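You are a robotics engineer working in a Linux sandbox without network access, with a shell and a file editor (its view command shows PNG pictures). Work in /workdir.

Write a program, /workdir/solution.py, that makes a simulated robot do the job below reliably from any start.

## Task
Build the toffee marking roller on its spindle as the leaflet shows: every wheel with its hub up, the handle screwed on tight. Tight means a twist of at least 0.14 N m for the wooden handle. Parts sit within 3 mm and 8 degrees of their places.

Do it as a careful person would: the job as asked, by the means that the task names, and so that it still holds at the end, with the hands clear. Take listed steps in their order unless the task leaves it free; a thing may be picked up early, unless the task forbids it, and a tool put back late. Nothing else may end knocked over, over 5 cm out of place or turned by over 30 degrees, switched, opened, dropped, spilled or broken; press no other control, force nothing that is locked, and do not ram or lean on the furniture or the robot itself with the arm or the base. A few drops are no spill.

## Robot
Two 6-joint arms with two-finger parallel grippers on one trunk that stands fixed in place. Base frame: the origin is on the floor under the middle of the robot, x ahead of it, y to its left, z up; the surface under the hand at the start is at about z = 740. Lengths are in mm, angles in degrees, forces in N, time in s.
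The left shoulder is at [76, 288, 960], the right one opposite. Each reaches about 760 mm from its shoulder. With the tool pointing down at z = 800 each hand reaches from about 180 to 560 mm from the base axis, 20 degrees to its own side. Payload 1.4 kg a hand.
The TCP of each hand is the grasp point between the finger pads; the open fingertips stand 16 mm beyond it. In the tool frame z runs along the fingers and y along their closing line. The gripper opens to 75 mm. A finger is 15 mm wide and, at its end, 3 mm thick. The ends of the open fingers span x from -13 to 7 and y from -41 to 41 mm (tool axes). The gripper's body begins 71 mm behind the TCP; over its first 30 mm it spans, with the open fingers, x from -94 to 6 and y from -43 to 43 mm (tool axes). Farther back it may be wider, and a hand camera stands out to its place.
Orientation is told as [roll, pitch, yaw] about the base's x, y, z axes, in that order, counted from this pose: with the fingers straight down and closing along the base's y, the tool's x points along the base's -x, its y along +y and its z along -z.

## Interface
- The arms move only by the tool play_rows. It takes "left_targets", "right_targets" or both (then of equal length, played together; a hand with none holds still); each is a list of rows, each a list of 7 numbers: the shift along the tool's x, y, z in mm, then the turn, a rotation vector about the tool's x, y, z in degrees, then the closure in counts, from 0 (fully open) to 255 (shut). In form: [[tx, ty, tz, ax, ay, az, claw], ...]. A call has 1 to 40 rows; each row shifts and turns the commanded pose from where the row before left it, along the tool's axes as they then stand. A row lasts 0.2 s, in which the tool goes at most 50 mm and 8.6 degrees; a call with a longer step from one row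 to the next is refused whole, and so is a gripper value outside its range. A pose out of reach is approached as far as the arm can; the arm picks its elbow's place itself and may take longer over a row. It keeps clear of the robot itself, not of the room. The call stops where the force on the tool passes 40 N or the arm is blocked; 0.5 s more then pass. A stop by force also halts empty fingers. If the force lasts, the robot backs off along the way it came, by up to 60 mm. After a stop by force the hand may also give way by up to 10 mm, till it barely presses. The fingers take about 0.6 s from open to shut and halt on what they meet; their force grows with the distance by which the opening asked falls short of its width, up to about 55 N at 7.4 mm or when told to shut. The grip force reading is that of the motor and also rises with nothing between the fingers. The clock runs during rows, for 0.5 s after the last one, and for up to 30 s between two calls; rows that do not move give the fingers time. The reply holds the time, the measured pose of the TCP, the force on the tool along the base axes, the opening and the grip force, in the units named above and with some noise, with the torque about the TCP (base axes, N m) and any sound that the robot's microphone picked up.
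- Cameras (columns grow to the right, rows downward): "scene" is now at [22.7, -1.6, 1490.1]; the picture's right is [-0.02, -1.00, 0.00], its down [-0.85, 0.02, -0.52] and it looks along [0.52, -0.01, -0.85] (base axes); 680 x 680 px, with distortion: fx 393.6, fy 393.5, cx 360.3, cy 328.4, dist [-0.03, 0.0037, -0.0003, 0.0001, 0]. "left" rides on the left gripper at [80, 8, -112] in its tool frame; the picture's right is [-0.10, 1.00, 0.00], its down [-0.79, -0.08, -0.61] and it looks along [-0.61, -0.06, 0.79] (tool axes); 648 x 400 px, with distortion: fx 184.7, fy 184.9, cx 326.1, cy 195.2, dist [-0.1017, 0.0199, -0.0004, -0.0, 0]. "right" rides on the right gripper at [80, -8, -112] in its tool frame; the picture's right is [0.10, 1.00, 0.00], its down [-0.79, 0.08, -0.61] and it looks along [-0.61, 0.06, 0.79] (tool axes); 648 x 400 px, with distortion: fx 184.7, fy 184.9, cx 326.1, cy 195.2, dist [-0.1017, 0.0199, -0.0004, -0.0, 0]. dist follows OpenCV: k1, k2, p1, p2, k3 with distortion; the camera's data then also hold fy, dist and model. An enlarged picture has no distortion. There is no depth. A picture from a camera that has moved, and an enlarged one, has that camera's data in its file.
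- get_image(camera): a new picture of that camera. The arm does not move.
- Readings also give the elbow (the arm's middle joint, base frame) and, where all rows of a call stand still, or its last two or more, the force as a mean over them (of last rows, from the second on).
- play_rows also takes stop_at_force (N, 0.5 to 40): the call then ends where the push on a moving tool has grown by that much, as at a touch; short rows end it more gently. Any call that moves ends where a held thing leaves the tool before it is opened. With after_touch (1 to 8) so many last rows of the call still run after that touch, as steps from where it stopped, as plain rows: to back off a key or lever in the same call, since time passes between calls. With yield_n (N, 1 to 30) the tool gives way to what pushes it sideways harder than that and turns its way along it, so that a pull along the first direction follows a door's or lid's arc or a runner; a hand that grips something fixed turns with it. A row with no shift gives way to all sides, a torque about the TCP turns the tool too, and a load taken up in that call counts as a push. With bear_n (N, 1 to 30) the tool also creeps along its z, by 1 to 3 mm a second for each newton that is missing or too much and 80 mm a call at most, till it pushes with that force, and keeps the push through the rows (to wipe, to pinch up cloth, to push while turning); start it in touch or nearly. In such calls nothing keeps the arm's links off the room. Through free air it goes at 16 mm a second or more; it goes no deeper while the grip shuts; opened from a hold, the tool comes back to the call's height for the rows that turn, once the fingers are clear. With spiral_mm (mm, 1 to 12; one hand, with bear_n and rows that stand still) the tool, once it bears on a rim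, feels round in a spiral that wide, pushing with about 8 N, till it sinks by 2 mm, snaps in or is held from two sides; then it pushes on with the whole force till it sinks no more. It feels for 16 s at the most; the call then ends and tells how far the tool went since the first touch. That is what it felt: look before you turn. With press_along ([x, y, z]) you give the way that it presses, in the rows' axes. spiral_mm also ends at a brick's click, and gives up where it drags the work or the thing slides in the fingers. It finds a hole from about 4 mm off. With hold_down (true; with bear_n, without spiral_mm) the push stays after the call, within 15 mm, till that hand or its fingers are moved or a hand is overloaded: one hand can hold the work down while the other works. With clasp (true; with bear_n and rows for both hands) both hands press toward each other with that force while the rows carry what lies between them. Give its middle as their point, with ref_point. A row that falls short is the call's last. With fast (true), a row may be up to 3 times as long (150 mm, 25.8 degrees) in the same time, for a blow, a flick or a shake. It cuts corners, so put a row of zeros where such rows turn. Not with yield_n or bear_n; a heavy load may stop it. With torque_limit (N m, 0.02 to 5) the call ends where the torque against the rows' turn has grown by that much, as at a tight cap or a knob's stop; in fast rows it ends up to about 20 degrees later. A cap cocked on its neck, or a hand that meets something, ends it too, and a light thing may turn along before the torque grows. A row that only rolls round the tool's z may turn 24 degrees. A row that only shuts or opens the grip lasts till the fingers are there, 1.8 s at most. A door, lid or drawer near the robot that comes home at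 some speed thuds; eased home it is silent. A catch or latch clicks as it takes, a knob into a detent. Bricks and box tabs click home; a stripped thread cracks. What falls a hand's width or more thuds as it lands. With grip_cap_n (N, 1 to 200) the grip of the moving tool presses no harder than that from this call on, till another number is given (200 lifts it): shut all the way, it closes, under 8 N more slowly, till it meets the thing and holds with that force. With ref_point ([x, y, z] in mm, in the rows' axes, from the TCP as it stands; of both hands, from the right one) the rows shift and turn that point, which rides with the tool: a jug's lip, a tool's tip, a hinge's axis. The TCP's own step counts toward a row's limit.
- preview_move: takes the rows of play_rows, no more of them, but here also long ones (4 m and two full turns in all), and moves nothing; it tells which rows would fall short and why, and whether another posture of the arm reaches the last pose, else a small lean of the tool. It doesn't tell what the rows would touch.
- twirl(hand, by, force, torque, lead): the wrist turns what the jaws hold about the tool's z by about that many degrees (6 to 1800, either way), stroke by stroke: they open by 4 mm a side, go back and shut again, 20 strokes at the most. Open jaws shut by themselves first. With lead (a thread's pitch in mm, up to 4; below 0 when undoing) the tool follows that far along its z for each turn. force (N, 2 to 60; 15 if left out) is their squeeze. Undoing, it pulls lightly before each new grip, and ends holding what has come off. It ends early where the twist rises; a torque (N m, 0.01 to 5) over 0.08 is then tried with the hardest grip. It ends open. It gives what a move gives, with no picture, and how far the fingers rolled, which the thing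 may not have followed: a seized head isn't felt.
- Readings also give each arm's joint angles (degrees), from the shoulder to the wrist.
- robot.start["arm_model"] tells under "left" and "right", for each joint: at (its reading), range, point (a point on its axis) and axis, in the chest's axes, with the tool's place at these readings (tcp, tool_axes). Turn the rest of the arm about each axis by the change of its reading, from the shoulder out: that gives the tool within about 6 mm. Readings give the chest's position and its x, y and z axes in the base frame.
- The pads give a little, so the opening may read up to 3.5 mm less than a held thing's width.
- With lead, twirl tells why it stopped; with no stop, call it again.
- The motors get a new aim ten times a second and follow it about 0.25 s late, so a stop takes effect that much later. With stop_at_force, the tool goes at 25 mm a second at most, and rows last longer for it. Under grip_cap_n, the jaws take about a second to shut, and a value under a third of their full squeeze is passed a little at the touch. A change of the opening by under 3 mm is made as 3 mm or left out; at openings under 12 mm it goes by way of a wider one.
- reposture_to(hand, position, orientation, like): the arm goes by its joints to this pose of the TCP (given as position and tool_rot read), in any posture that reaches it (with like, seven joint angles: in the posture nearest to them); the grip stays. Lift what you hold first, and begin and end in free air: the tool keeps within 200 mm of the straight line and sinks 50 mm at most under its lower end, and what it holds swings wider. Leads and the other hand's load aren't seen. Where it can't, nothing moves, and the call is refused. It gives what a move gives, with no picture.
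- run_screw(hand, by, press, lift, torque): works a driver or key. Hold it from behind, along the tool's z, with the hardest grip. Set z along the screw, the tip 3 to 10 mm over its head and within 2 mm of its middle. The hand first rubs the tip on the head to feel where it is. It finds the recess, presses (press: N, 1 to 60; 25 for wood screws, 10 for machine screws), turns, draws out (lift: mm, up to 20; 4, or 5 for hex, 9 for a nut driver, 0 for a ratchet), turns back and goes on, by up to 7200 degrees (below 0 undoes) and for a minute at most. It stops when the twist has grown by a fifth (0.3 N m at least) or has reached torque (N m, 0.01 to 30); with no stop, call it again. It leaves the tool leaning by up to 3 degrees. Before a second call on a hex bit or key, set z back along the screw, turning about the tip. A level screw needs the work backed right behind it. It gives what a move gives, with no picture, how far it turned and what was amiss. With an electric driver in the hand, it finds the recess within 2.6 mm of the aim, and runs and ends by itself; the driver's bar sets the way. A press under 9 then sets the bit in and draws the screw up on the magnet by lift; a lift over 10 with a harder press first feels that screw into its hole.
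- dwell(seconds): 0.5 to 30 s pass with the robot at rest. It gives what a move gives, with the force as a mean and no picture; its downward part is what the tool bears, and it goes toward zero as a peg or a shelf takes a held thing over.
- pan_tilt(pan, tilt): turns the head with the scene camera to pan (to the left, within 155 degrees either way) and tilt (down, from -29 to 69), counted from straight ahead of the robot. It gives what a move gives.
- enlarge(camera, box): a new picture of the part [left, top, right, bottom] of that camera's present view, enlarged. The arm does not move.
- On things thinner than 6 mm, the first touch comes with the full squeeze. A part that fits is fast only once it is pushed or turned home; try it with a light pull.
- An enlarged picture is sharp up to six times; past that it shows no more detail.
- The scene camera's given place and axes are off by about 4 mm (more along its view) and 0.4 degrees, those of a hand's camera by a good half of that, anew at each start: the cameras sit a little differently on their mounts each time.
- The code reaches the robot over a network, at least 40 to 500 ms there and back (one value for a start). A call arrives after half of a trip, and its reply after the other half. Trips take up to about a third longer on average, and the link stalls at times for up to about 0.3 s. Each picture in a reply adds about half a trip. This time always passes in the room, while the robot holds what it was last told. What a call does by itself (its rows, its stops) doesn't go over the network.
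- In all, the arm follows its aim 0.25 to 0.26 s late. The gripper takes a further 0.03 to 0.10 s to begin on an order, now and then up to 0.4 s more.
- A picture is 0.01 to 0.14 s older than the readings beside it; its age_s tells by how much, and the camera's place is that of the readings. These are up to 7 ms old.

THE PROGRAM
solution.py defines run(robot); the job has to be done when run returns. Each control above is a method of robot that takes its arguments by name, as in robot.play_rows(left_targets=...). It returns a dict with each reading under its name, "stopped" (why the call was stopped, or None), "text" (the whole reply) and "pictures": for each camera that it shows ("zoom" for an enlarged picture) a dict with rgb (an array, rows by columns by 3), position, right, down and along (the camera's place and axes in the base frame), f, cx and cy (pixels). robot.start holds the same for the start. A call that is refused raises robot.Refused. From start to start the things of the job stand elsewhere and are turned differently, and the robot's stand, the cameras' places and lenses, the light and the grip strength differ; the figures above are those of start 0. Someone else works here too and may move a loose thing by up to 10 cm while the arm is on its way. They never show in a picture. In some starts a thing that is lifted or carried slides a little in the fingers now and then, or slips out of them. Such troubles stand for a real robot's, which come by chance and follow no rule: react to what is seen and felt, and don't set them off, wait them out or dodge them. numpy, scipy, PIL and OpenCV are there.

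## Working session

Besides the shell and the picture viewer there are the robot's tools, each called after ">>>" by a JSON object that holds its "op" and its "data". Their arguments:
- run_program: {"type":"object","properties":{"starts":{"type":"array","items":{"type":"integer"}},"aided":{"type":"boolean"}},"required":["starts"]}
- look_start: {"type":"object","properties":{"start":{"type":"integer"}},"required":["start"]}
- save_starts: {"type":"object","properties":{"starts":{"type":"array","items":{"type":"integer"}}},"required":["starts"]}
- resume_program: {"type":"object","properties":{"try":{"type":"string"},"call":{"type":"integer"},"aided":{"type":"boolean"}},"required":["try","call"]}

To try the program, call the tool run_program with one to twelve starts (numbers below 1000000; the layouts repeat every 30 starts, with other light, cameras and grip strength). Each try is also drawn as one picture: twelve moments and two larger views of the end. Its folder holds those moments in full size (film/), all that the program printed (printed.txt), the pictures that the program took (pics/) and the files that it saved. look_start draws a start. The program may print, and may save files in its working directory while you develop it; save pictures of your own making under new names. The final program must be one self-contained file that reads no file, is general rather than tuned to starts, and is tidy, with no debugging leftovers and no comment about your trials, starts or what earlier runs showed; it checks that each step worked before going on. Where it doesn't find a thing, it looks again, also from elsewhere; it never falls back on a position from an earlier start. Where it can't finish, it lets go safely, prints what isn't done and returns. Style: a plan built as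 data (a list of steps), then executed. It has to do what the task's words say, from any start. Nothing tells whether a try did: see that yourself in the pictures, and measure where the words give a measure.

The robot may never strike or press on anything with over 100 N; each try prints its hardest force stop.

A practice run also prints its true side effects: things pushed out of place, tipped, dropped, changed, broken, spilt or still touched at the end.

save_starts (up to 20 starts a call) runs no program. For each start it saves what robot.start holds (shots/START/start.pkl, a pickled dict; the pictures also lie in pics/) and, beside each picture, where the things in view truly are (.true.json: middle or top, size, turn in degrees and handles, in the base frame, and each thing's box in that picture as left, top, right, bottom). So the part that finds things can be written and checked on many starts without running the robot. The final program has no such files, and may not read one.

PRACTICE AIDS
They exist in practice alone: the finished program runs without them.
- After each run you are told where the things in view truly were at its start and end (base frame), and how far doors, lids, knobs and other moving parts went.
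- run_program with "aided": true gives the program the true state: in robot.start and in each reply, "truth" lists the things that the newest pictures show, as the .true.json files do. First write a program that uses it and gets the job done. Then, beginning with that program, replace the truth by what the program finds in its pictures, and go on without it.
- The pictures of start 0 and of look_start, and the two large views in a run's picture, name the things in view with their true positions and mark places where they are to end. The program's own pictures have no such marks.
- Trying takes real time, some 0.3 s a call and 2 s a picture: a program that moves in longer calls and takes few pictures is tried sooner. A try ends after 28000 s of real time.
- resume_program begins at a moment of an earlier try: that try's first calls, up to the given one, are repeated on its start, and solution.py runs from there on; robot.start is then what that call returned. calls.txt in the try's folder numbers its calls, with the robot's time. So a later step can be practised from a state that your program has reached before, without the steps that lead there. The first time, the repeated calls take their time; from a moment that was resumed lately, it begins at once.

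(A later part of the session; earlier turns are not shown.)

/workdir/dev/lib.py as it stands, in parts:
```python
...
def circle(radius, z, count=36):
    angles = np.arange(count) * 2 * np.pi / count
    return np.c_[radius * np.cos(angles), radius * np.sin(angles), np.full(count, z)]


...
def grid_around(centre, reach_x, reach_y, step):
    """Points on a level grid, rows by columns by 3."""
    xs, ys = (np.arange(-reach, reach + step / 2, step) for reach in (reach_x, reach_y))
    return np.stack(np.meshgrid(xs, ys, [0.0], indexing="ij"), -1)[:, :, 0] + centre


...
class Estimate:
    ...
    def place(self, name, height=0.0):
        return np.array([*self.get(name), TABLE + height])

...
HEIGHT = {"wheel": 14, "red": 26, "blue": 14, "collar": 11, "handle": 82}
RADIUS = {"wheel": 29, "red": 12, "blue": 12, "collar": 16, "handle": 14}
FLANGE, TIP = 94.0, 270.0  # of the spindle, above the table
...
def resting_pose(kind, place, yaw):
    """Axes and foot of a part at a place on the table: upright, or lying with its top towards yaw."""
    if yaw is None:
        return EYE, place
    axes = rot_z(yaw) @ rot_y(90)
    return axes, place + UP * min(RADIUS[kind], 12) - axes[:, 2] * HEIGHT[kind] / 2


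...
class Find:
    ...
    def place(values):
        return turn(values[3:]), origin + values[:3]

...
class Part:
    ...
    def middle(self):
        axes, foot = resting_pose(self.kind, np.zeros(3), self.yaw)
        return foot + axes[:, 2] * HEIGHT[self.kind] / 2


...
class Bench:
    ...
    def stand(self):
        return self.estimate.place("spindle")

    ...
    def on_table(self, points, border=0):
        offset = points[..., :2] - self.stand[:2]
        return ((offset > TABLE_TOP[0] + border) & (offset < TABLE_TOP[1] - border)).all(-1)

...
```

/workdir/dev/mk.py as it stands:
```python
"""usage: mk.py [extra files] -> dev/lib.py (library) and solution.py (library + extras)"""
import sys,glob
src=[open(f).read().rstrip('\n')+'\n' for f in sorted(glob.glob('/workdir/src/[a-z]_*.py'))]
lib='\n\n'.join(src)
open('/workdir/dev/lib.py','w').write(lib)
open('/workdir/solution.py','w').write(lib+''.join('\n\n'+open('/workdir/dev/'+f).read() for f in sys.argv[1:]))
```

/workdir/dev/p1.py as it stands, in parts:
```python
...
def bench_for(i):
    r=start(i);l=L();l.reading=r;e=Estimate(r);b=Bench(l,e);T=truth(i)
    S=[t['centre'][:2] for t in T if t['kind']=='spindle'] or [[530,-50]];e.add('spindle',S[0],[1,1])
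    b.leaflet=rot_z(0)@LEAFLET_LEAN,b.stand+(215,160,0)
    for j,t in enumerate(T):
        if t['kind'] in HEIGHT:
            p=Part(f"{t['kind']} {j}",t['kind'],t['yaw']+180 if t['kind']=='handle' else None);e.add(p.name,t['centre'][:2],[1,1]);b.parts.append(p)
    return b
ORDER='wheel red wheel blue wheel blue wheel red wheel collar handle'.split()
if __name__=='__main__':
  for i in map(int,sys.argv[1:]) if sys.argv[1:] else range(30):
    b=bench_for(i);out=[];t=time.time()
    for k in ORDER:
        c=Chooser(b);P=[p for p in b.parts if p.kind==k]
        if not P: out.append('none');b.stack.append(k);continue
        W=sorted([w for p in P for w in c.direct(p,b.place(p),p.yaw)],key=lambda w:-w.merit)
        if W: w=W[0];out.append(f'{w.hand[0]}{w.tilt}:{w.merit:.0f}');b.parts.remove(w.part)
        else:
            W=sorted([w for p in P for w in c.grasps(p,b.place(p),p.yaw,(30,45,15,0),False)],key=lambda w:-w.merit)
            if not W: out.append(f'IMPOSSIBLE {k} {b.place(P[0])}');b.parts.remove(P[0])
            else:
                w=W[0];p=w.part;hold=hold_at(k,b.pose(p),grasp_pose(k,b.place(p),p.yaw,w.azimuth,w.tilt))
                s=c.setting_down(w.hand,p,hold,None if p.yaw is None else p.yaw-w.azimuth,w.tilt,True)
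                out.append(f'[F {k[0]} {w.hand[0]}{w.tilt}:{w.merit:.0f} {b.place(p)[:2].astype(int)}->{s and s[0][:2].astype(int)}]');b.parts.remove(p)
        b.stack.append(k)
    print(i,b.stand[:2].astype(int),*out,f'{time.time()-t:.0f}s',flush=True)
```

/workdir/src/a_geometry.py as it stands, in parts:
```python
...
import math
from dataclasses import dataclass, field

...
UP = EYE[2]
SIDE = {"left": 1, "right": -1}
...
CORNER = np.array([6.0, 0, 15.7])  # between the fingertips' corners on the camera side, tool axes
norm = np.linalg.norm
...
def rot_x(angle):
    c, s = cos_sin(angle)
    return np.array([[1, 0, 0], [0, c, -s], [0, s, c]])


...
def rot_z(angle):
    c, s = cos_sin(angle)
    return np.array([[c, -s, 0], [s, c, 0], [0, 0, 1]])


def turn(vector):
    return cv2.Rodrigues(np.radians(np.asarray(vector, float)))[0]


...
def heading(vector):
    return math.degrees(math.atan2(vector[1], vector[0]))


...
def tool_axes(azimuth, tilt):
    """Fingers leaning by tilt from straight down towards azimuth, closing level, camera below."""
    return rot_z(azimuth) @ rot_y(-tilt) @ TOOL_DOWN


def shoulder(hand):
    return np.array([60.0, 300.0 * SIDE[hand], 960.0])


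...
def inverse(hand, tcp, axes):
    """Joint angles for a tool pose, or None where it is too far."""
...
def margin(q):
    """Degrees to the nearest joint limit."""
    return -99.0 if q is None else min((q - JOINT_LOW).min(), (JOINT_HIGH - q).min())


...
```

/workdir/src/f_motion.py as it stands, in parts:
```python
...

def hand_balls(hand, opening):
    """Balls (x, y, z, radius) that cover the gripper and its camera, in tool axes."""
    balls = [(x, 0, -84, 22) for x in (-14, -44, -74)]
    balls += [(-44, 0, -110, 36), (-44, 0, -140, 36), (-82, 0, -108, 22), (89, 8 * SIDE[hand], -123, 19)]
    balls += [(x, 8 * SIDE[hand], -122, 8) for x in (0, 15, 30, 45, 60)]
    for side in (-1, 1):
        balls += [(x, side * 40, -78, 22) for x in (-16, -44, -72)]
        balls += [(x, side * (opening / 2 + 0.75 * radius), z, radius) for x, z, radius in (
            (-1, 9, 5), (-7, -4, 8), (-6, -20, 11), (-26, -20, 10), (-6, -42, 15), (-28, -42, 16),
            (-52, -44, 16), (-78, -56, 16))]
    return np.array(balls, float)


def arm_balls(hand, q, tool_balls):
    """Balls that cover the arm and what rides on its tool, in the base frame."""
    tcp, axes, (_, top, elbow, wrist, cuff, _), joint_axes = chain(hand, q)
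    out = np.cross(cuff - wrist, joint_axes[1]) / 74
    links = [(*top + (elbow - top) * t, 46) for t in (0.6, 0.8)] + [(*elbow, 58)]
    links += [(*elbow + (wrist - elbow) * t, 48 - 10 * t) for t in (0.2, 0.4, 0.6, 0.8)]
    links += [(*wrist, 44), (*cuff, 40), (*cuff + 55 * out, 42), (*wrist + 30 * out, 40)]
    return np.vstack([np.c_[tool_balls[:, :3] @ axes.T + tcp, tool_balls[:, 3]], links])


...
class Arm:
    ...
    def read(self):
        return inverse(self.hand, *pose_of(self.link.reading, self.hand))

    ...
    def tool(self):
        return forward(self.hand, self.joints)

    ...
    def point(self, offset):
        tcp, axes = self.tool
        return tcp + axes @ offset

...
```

View /workdir/pics/m.png

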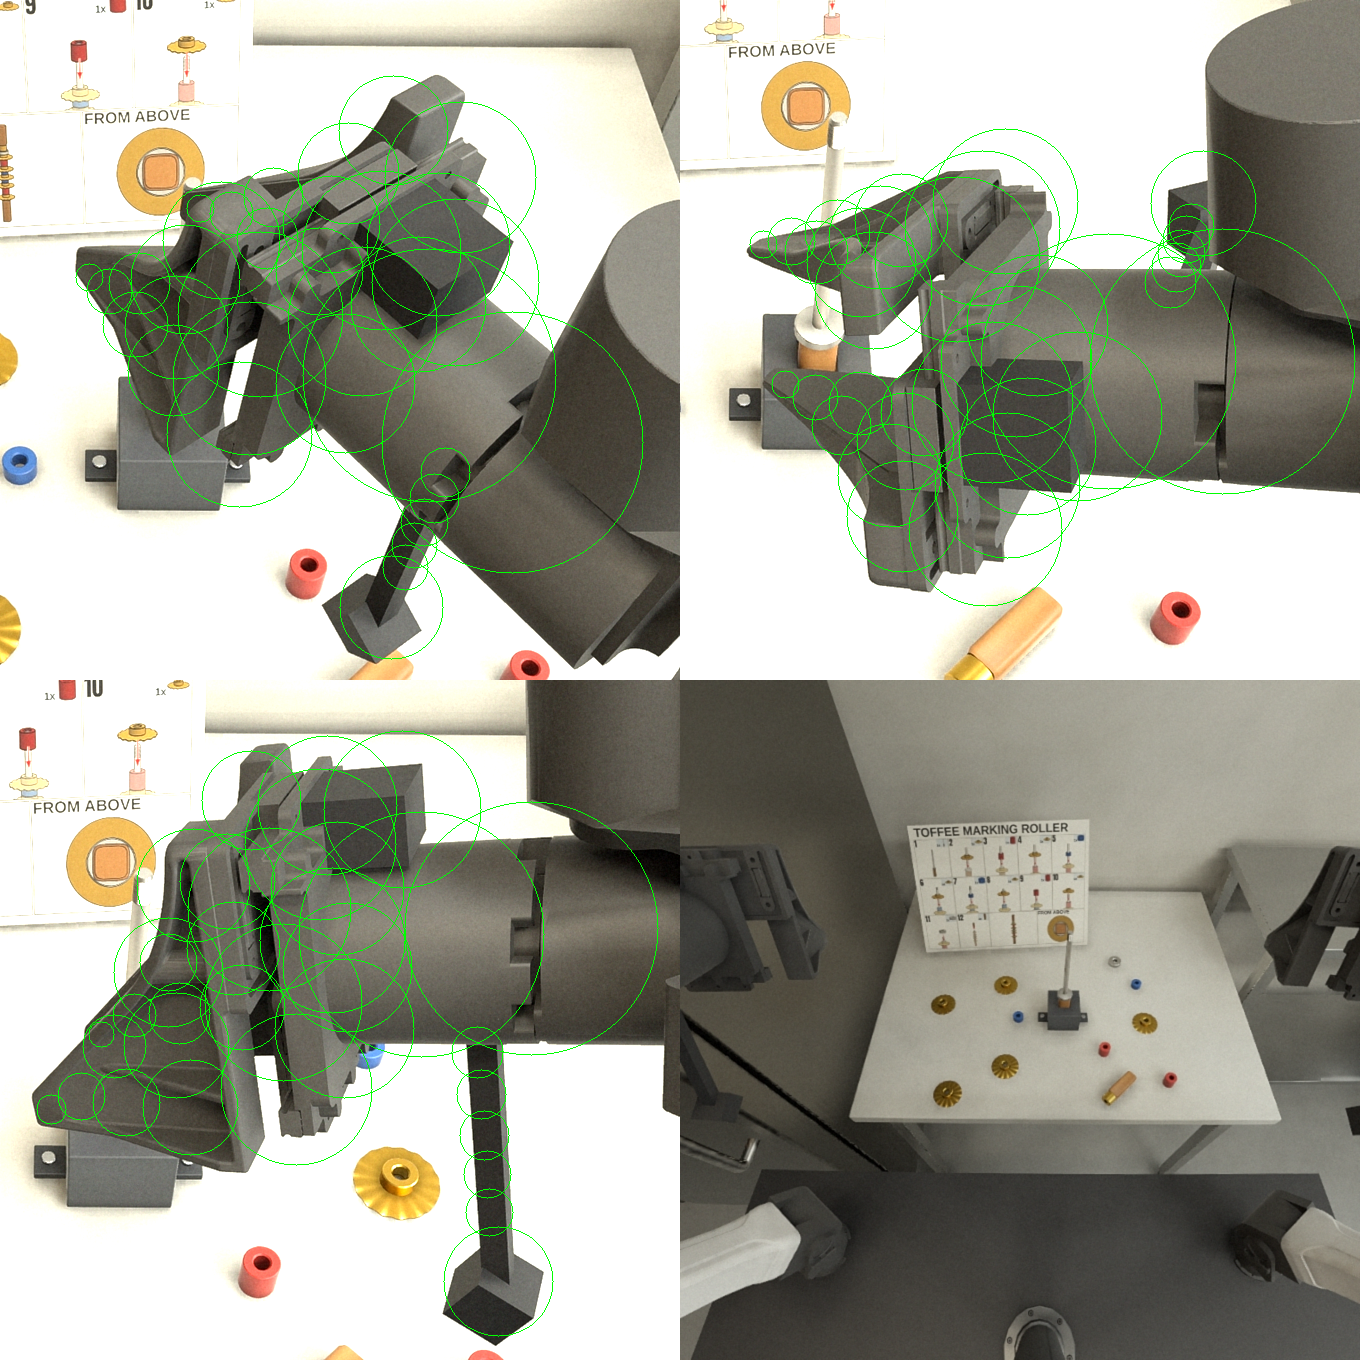

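```bash
cd /workdir; python3 - <<'E'
s=open('src/f_motion.py').read()
old=s[s.index('def hand_balls'):s.index('def arm_balls')]
new='''def hand_balls(hand, opening):
    """Balls (x, y, z, radius) that cover the gripper and its camera, in tool axes."""
    balls = [(x, y, -76, 17) for x in (-11, -44, -77) for y in (-29, 0, 29)]
    balls += [(-44, 0, -105, 34), (-44, 0, -140, 34), (-80, 0, -98, 22), (89, 8 * SIDE[hand], -123, 20)]
    balls += [(x, 8 * SIDE[hand], -122, 8) for x in (0, 15, 30, 45, 60)]
    balls += [(x, side * (opening / 2 + y), z, radius) for side in (-1, 1) for x, y, z, radius in (
        (0, 0, 10, 5), (-2, 1, -4, 8), (-14, 1, -8, 8), (-4, 6, -22, 11), (-24, 4, -24, 10), (-6, 18, -48, 15),
        (-28, 14, -48, 15), (-54, 6, -50, 14), (-80, 2, -54, 13))]
    return np.array(balls, float)


'''
open('src/f_motion.py','w').write(s.replace(old,new))
E
cat > src/h_choosing.py <<'E'
# ---------------------------------------------------------------------------------------------
# Choosing how to take a part and how to bring it to the spindle
# ---------------------------------------------------------------------------------------------

HOVER = 40.0  # above a grasp, where the move through the room ends
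OVER_TIP = 22.0  # the same above the spindle's tip
LOWERING_TILT = 64.0  # keeps the gripper's body off the rod deep down
STROKE = 90.0


@dataclass
class Hold:
    """How a part sits in the fingers: its axes and its foot, in tool axes."""
    kind: str
    axes: np.ndarray
    foot: np.ndarray

    @property
    def tilt(self):
        """The tool's tilt at which the part is upright."""
        return heading(-self.axes[[2, 0], 2])

    @property
    def balls(self):
        radius, height, up = RADIUS[self.kind], HEIGHT[self.kind], self.axes[:, 2]
        if self.kind == "wheel":
            return np.c_[self.foot + circle(24, 4, 10) @ self.axes.T, np.full(10, 6)]
        return np.array([[*self.foot + up * z, radius] for z in np.arange(min(radius, height / 2), height - 4, 14)])

    def part_pose(self, tool):
        return tool[1] @ self.axes, tool[0] + tool[1] @ self.foot

    def upright(self, foot, azimuth):
        """The tool pose that holds the part upright with its foot at a point."""
        axes = tool_axes(azimuth, self.tilt)
        axes = turn(np.degrees(np.cross(axes @ self.axes[:, 2], UP))) @ axes
        return foot - axes @ self.foot, axes


def hold_at(kind, part_pose, tool):
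    return Hold(kind, tool[1].T @ part_pose[0], (part_pose[1] - tool[0]) @ tool[1])


def jaw_gap(kind):
    return 44 if kind == "collar" else 37


@dataclass
class Grasp:
    """A way to take a resting part. For a lying one the azimuth counts from its yaw, and along is off its middle."""
    hand: str
    kind: str
    azimuth: float
    tilt: float
    lean: float = 0.0
    along: float = 0.0
    merit: float = 0.0

    @property
    def pinch(self):
        """The point between the fingertips that comes down at the part's place, in tool axes."""
        return np.array([np.clip(self.tilt / 7, -6, 6), 0, CORNER[2]])

    def pose(self, place, yaw):
        """The tool's pose with the fingertips just above the table, or above a wheel's disc."""
        axes = rot_z(self.azimuth + (yaw or 0)) @ rot_x(self.lean) @ tool_axes(0, self.tilt)
        tips = np.array([(x, side * jaw_gap(self.kind) / 2, CORNER[2]) for x in (-6, 6) for side in (-1, 1)])
        height = (5.5 if self.kind == "wheel" else 2) - ((tips - self.pinch) @ axes[2]).min()
        return place + rot_z(yaw or 0) @ (self.along, 0, height) - axes @ self.pinch, axes

    def hold(self, place, yaw):
        """How the part will sit: the closing fingers straighten it if they lean."""
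        return hold_at(self.kind, resting_pose(self.kind, place, yaw), replace(self, lean=0).pose(place, yaw))


def raised(pose, height):
    return pose[0] + height * UP, pose[1]


def swung(pose, centre, angle):
    """A pose turned about the upright line through a point."""
    return centre + rot_z(angle) @ (pose[0] - centre), rot_z(angle) @ pose[1]


def azimuth_of(pose):
    return heading(pose[1][:, 1]) - 90


def backed_off(pose):
    return pose[0] + rot_z(azimuth_of(pose)) @ (-70, 0, 20), pose[1]


def lowering(start, depth):
    """Tool poses that take a part down the rod from a pose at its tip; it pivots in the fingers on a long way."""
    if depth < 65:
        return [raised(start, -depth)]
    axes = tool_axes(azimuth_of(start), max(LOWERING_TILT, heading(-start[1][2, [2, 0]])))
    level = start[0] + (start[1] - axes) @ CORNER, axes
    return [raised(start, -40), raised(level, -60), raised(level, -depth)]


def clearance(hand, room, tool_balls):
    return lambda q: room.gaps(arm_balls(hand, q, tool_balls)).min()


def ease(hand, poses, gap, least_gap):
    """How comfortable some poses are for an arm, or None where one of them will not do."""
    margins, gaps = [], []
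    for pose in poses:
        q = inverse(hand, *pose)
        margins.append(margin(q))
        if margins[-1] < 6:
            return None
        gaps.append(gap(q))
        if gaps[-1] < least_gap:
            return None
    return min(*margins, 22) + 12 * math.log(min(*gaps, 30) / 30)


def azimuths(hand, point, reach, step=10):
    """Headings of the tool around that of the arm, with what each costs."""
    natural = heading(point - shoulder(hand))
    return [(natural + offset, 0.06 * abs(offset)) for offset in range(-reach, reach + 1, step)]


def best_first(grasps):
    return sorted(grasps, key=lambda grasp: -grasp.merit)


class Chooser:
    """Weighs the ways to do the next step on the bench as it is now known."""

    def __init__(self, bench):
        self.bench, self.known = bench, {}
        self.depth = TIP - bench.seat - 8  # below the spindle's tip, where the next part is let go

    def mountings(self, hand, hold):
        """Merit and azimuth of each way to put a held part on the spindle, the best first."""
        tip, ways = self.bench.tip, []
        gap = clearance(hand, self.bench.room(spindle=False), hand_balls(hand, 50))
        for azimuth, cost in azimuths(hand, tip, 70) if 30 < hold.tilt < 105 else []:
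            start = hold.upright(tip, azimuth + (STROKE / 2 if hold.kind == "handle" else 0))
            poses = [raised(start, OVER_TIP), start]
            if hold.kind == "handle":
                poses += [swung(raised(start, -12), tip, -STROKE * share) for share in (0, 0.25, 0.5, 0.75, 1)]
                poses.append(backed_off(poses[-3]))
            else:
                poses += lowering(start, self.depth)
                poses.append(backed_off(poses[-1]))
            if (merit := ease(hand, poses, gap, 12)) is not None:
                ways.append((merit - cost, azimuth_of(start)))
        return sorted(ways, reverse=True)

    def mounting_merit(self, hand, hold):
        key = hand, hold.kind, round(hold.tilt)
        if key not in self.known:
            self.known[key] = self.mountings(hand, hold)
        return self.known[key][0][0] if self.known[key] else None

    def grasps(self, part, place, yaw, styles, to_mount=False, least_gap=4):
        """Ways to take a part if it were at a place; styles are (tilt, lean, along, cost)."""
        ways, room = [], self.bench.room(skip=part, table=False)
        for hand in SIDE:
            gap = clearance(hand, room, hand_balls(hand, jaw_gap(part.kind)))
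            headings = azimuths(hand, place, 120, 8) if yaw is None else [(0, 0), (180, 0)]
            for (*style, cost), (azimuth, turn_cost) in itertools.product(styles, headings):
                grasp = Grasp(hand, part.kind, azimuth, *style)
                pose = grasp.pose(place, yaw)
                later = self.mounting_merit(hand, grasp.hold(place, yaw)) if to_mount else 0
                merit = None if later is None else ease(hand, [pose, raised(pose, HOVER)], gap, least_gap)
                if merit is not None:
                    ways.append(replace(grasp, merit=merit + later - cost - turn_cost))
        return best_first(ways)

    def direct(self, part, place, yaw):
        """Grasps with which a part can go straight on to the spindle."""
        if yaw is not None:
            styles = [(0, 0, HEIGHT[part.kind] / 12, 0), (-20, 0, HEIGHT[part.kind] / 12, 8)]
        else:
            styles = [(45, 0, 0, 0), (49, 0, 0, 3), (40, 0, 0, 3)] + [(51, 0, 0, 5)] * (part.kind == "wheel")
        return self.grasps(part, place, yaw, styles, True, 9)

    def any_grasps(self, part):
        """Grasps with which a part can at least be moved to a better place."""
        leans = (0, -12, 12) if part.kind in ("red", "blue") and part.yaw is None else (0,)
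        shifts = (0, -16, 20) if part.kind == "handle" else (0,)
        styles = [(tilt, lean, along, 0.05 * abs(tilt - 30) + 0.6 * abs(lean) + 0.2 * abs(along))
                  for tilt in (-30, -15, 0, 15, 30, 40, 49) for lean in leans for along in shifts]
        return self.grasps(part, self.bench.place(part), part.yaw, styles)

    def setting_down(self, part, grasp, to_mount):
        """A free spot, the part's yaw and the grasp there; if wished, such that it can be mounted from there."""
        bench, hand, ways = self.bench, grasp.hand, []
        room = bench.room(skip=part, table=False)
        gap = clearance(hand, room, hand_balls(hand, 50))
        spots = grid_around(bench.stand, 200, 320, 40).reshape(-1, 3)
        spots = spots[bench.on_table(spots, 55) & (room.gaps(np.c_[spots + 5 * UP, np.full(len(spots), 45)]) > 18)]
        for spot in sorted(spots, key=lambda spot: norm(spot[:2] - (380, 80 * SIDE[hand])))[:50]:
            for azimuth, cost in sorted(azimuths(hand, spot, 100, 20), key=lambda option: option[1]):
                yaw = None if part.yaw is None else azimuth - grasp.azimuth
                there = replace(grasp, lean=0, azimuth=azimuth if yaw is None else grasp.azimuth)
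                pose = there.pose(spot, yaw)
                if (merit := ease(hand, [pose, raised(pose, HOVER)], gap, 18)) is None:
                    continue
                if onward := self.direct(part, spot, yaw) if to_mount else [grasp]:
                    ways.append((merit - cost + onward[0].merit, spot, yaw, there))
                if yaw is None:
                    break
            if len(ways) >= 6:
                break
        return max(ways, key=lambda way: way[0])[1:] if ways else None
E
sed -i 's/from dataclasses import dataclass, field/from dataclasses import dataclass, field, replace/' src/a_geometry.py
cd dev; python3 mk.py; python3 - <<'E'
s=open('p1.py').read()
s=s[:s.index("if __name__")]+'''if __name__=='__main__':
  for i in map(int,sys.argv[1:]) if sys.argv[1:] else range(30):
    b=bench_for(i);out=[];t=time.time()
    for k in ORDER:
        c=Chooser(b);P=[p for p in b.parts if p.kind==k]
        if not P: out.append('none');b.stack.append(k);continue
        W=sorted([(w,p) for p in P for w in c.direct(p,b.place(p),p.yaw)],key=lambda w:-w[0].merit)
        if W:
            w,p=W[0];b.parts.remove(p)
            if w.merit<32: out.append(f'{k[0]}:{w.hand[0]}{w.tilt}:{w.merit:.0f}')
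        else:
            W=sorted([(w,p) for p in P for w in c.any_grasps(p)],key=lambda w:-w[0].merit)
            if not W: out.append(f'IMPOSSIBLE {k} {b.place(P[0])}');b.parts.remove(P[0])
            else:
                w,p=W[0];s=c.setting_down(p,w,True);g=clearance(w.hand,b.room(p,False),hand_balls(w.hand,37))(inverse(w.hand,*w.pose(b.place(p),p.yaw)))
                out.append(f'[F {k[0]} {w.hand[0]}{w.tilt},{w.lean},{w.along}:{w.merit:.0f} g{g:.0f} {b.place(p)[:2].astype(int)}->{s and s[0][:2].astype(int)}]');b.parts.remove(p)
        b.stack.append(k)
    print(i,b.stand[:2].astype(int),*out,f'{time.time()-t:.0f}s',flush=True)
'''
open('p1.py','w').write(s)
E
export OMP_NUM_THREADS=1; seq 0 29 | xargs -P 2 -n 3 python3 p1.py | sort -n
```

```text
0 [530 -50] 2s
1 [530 -50] [F h r49,0,-16:6 g11 [607 -78]->[370 -90]] 2s
2 [530 -50] [F h r30,0,0:22 g46 [ 516 -176]->[370 -90]] 2s
3 [480   0] h:r-20:23 2s
4 [530 -50] h:r-20:31 2s
5 [430   0] 3s
6 [530 -50] 2s
7 [530 -50] [F r r49,12,0:-1 g11 [608 -81]->[370 -90]] 2s
8 [480  50] [F b l15,-12,0:-8 g7 [556  47]->[320 130]] 3s
9 [380   0] b:r49:25 [F h r30,0,0:22 g124 [ 559 -262]->[ 420 -120]] 3s
10 [480   0] 2s
11 [430   0] h:r-20:30 3s
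12 [530 -50] none 2s
13 [480  50] [F h r30,0,0:22 g78 [ 576 -147]->[360 -70]] 2s
14 [380   0] [F h r15,0,0:13 g16 [488 -26]->[ 380 -160]] 3s
15 [480   0] h:l-20:21 2s
16 [580   0] [F h r30,0,0:22 g103 [ 421 -278]->[420 -80]] 1s
17 [530 -50] c:r45:32 h:r-20:26 2s
18 [ 580 -100] [F r l49,0,0:8 g10 [664 -24]->[ 460 -140]] IMPOSSIBLE red [753.  38. 740.] [F w l40,0,0:20 g33 [565 249]->[420  60]] [F h r40,0,0:17 g21 [ 678 -230]->[420 -60]] 2s
19 [430  50] 3s
20 [480   0] [F h r30,0,0:22 g75 [ 389 -357]->[360 -80]] 2s
21 [430   0] h:r-20:21 3s
22 [380   0] r:r45:25 [F h r30,0,0:22 g46 [ 309 -111]->[ 340 -120]] 3s
23 [530 -50] b:r45:30 2s
24 [430  50] [F h r40,0,20:-6 g7 [597 -74]->[350 -70]] 3s
25 [530 -50] c:r45:32 [F h r30,0,0:22 g115 [ 414 -263]->[370 -90]] 2s
26 [480   0] [F b l30,-12,0:8 g17 [576   4]->[360  80]] 3s
27 [480  50] h:l-20:24 2s
28 [530 -50] none 2s
29 [530 -50] b:r45:27 [F h r30,0,0:22 g124 [ 428 -405]->[370 -90]] 2s
```

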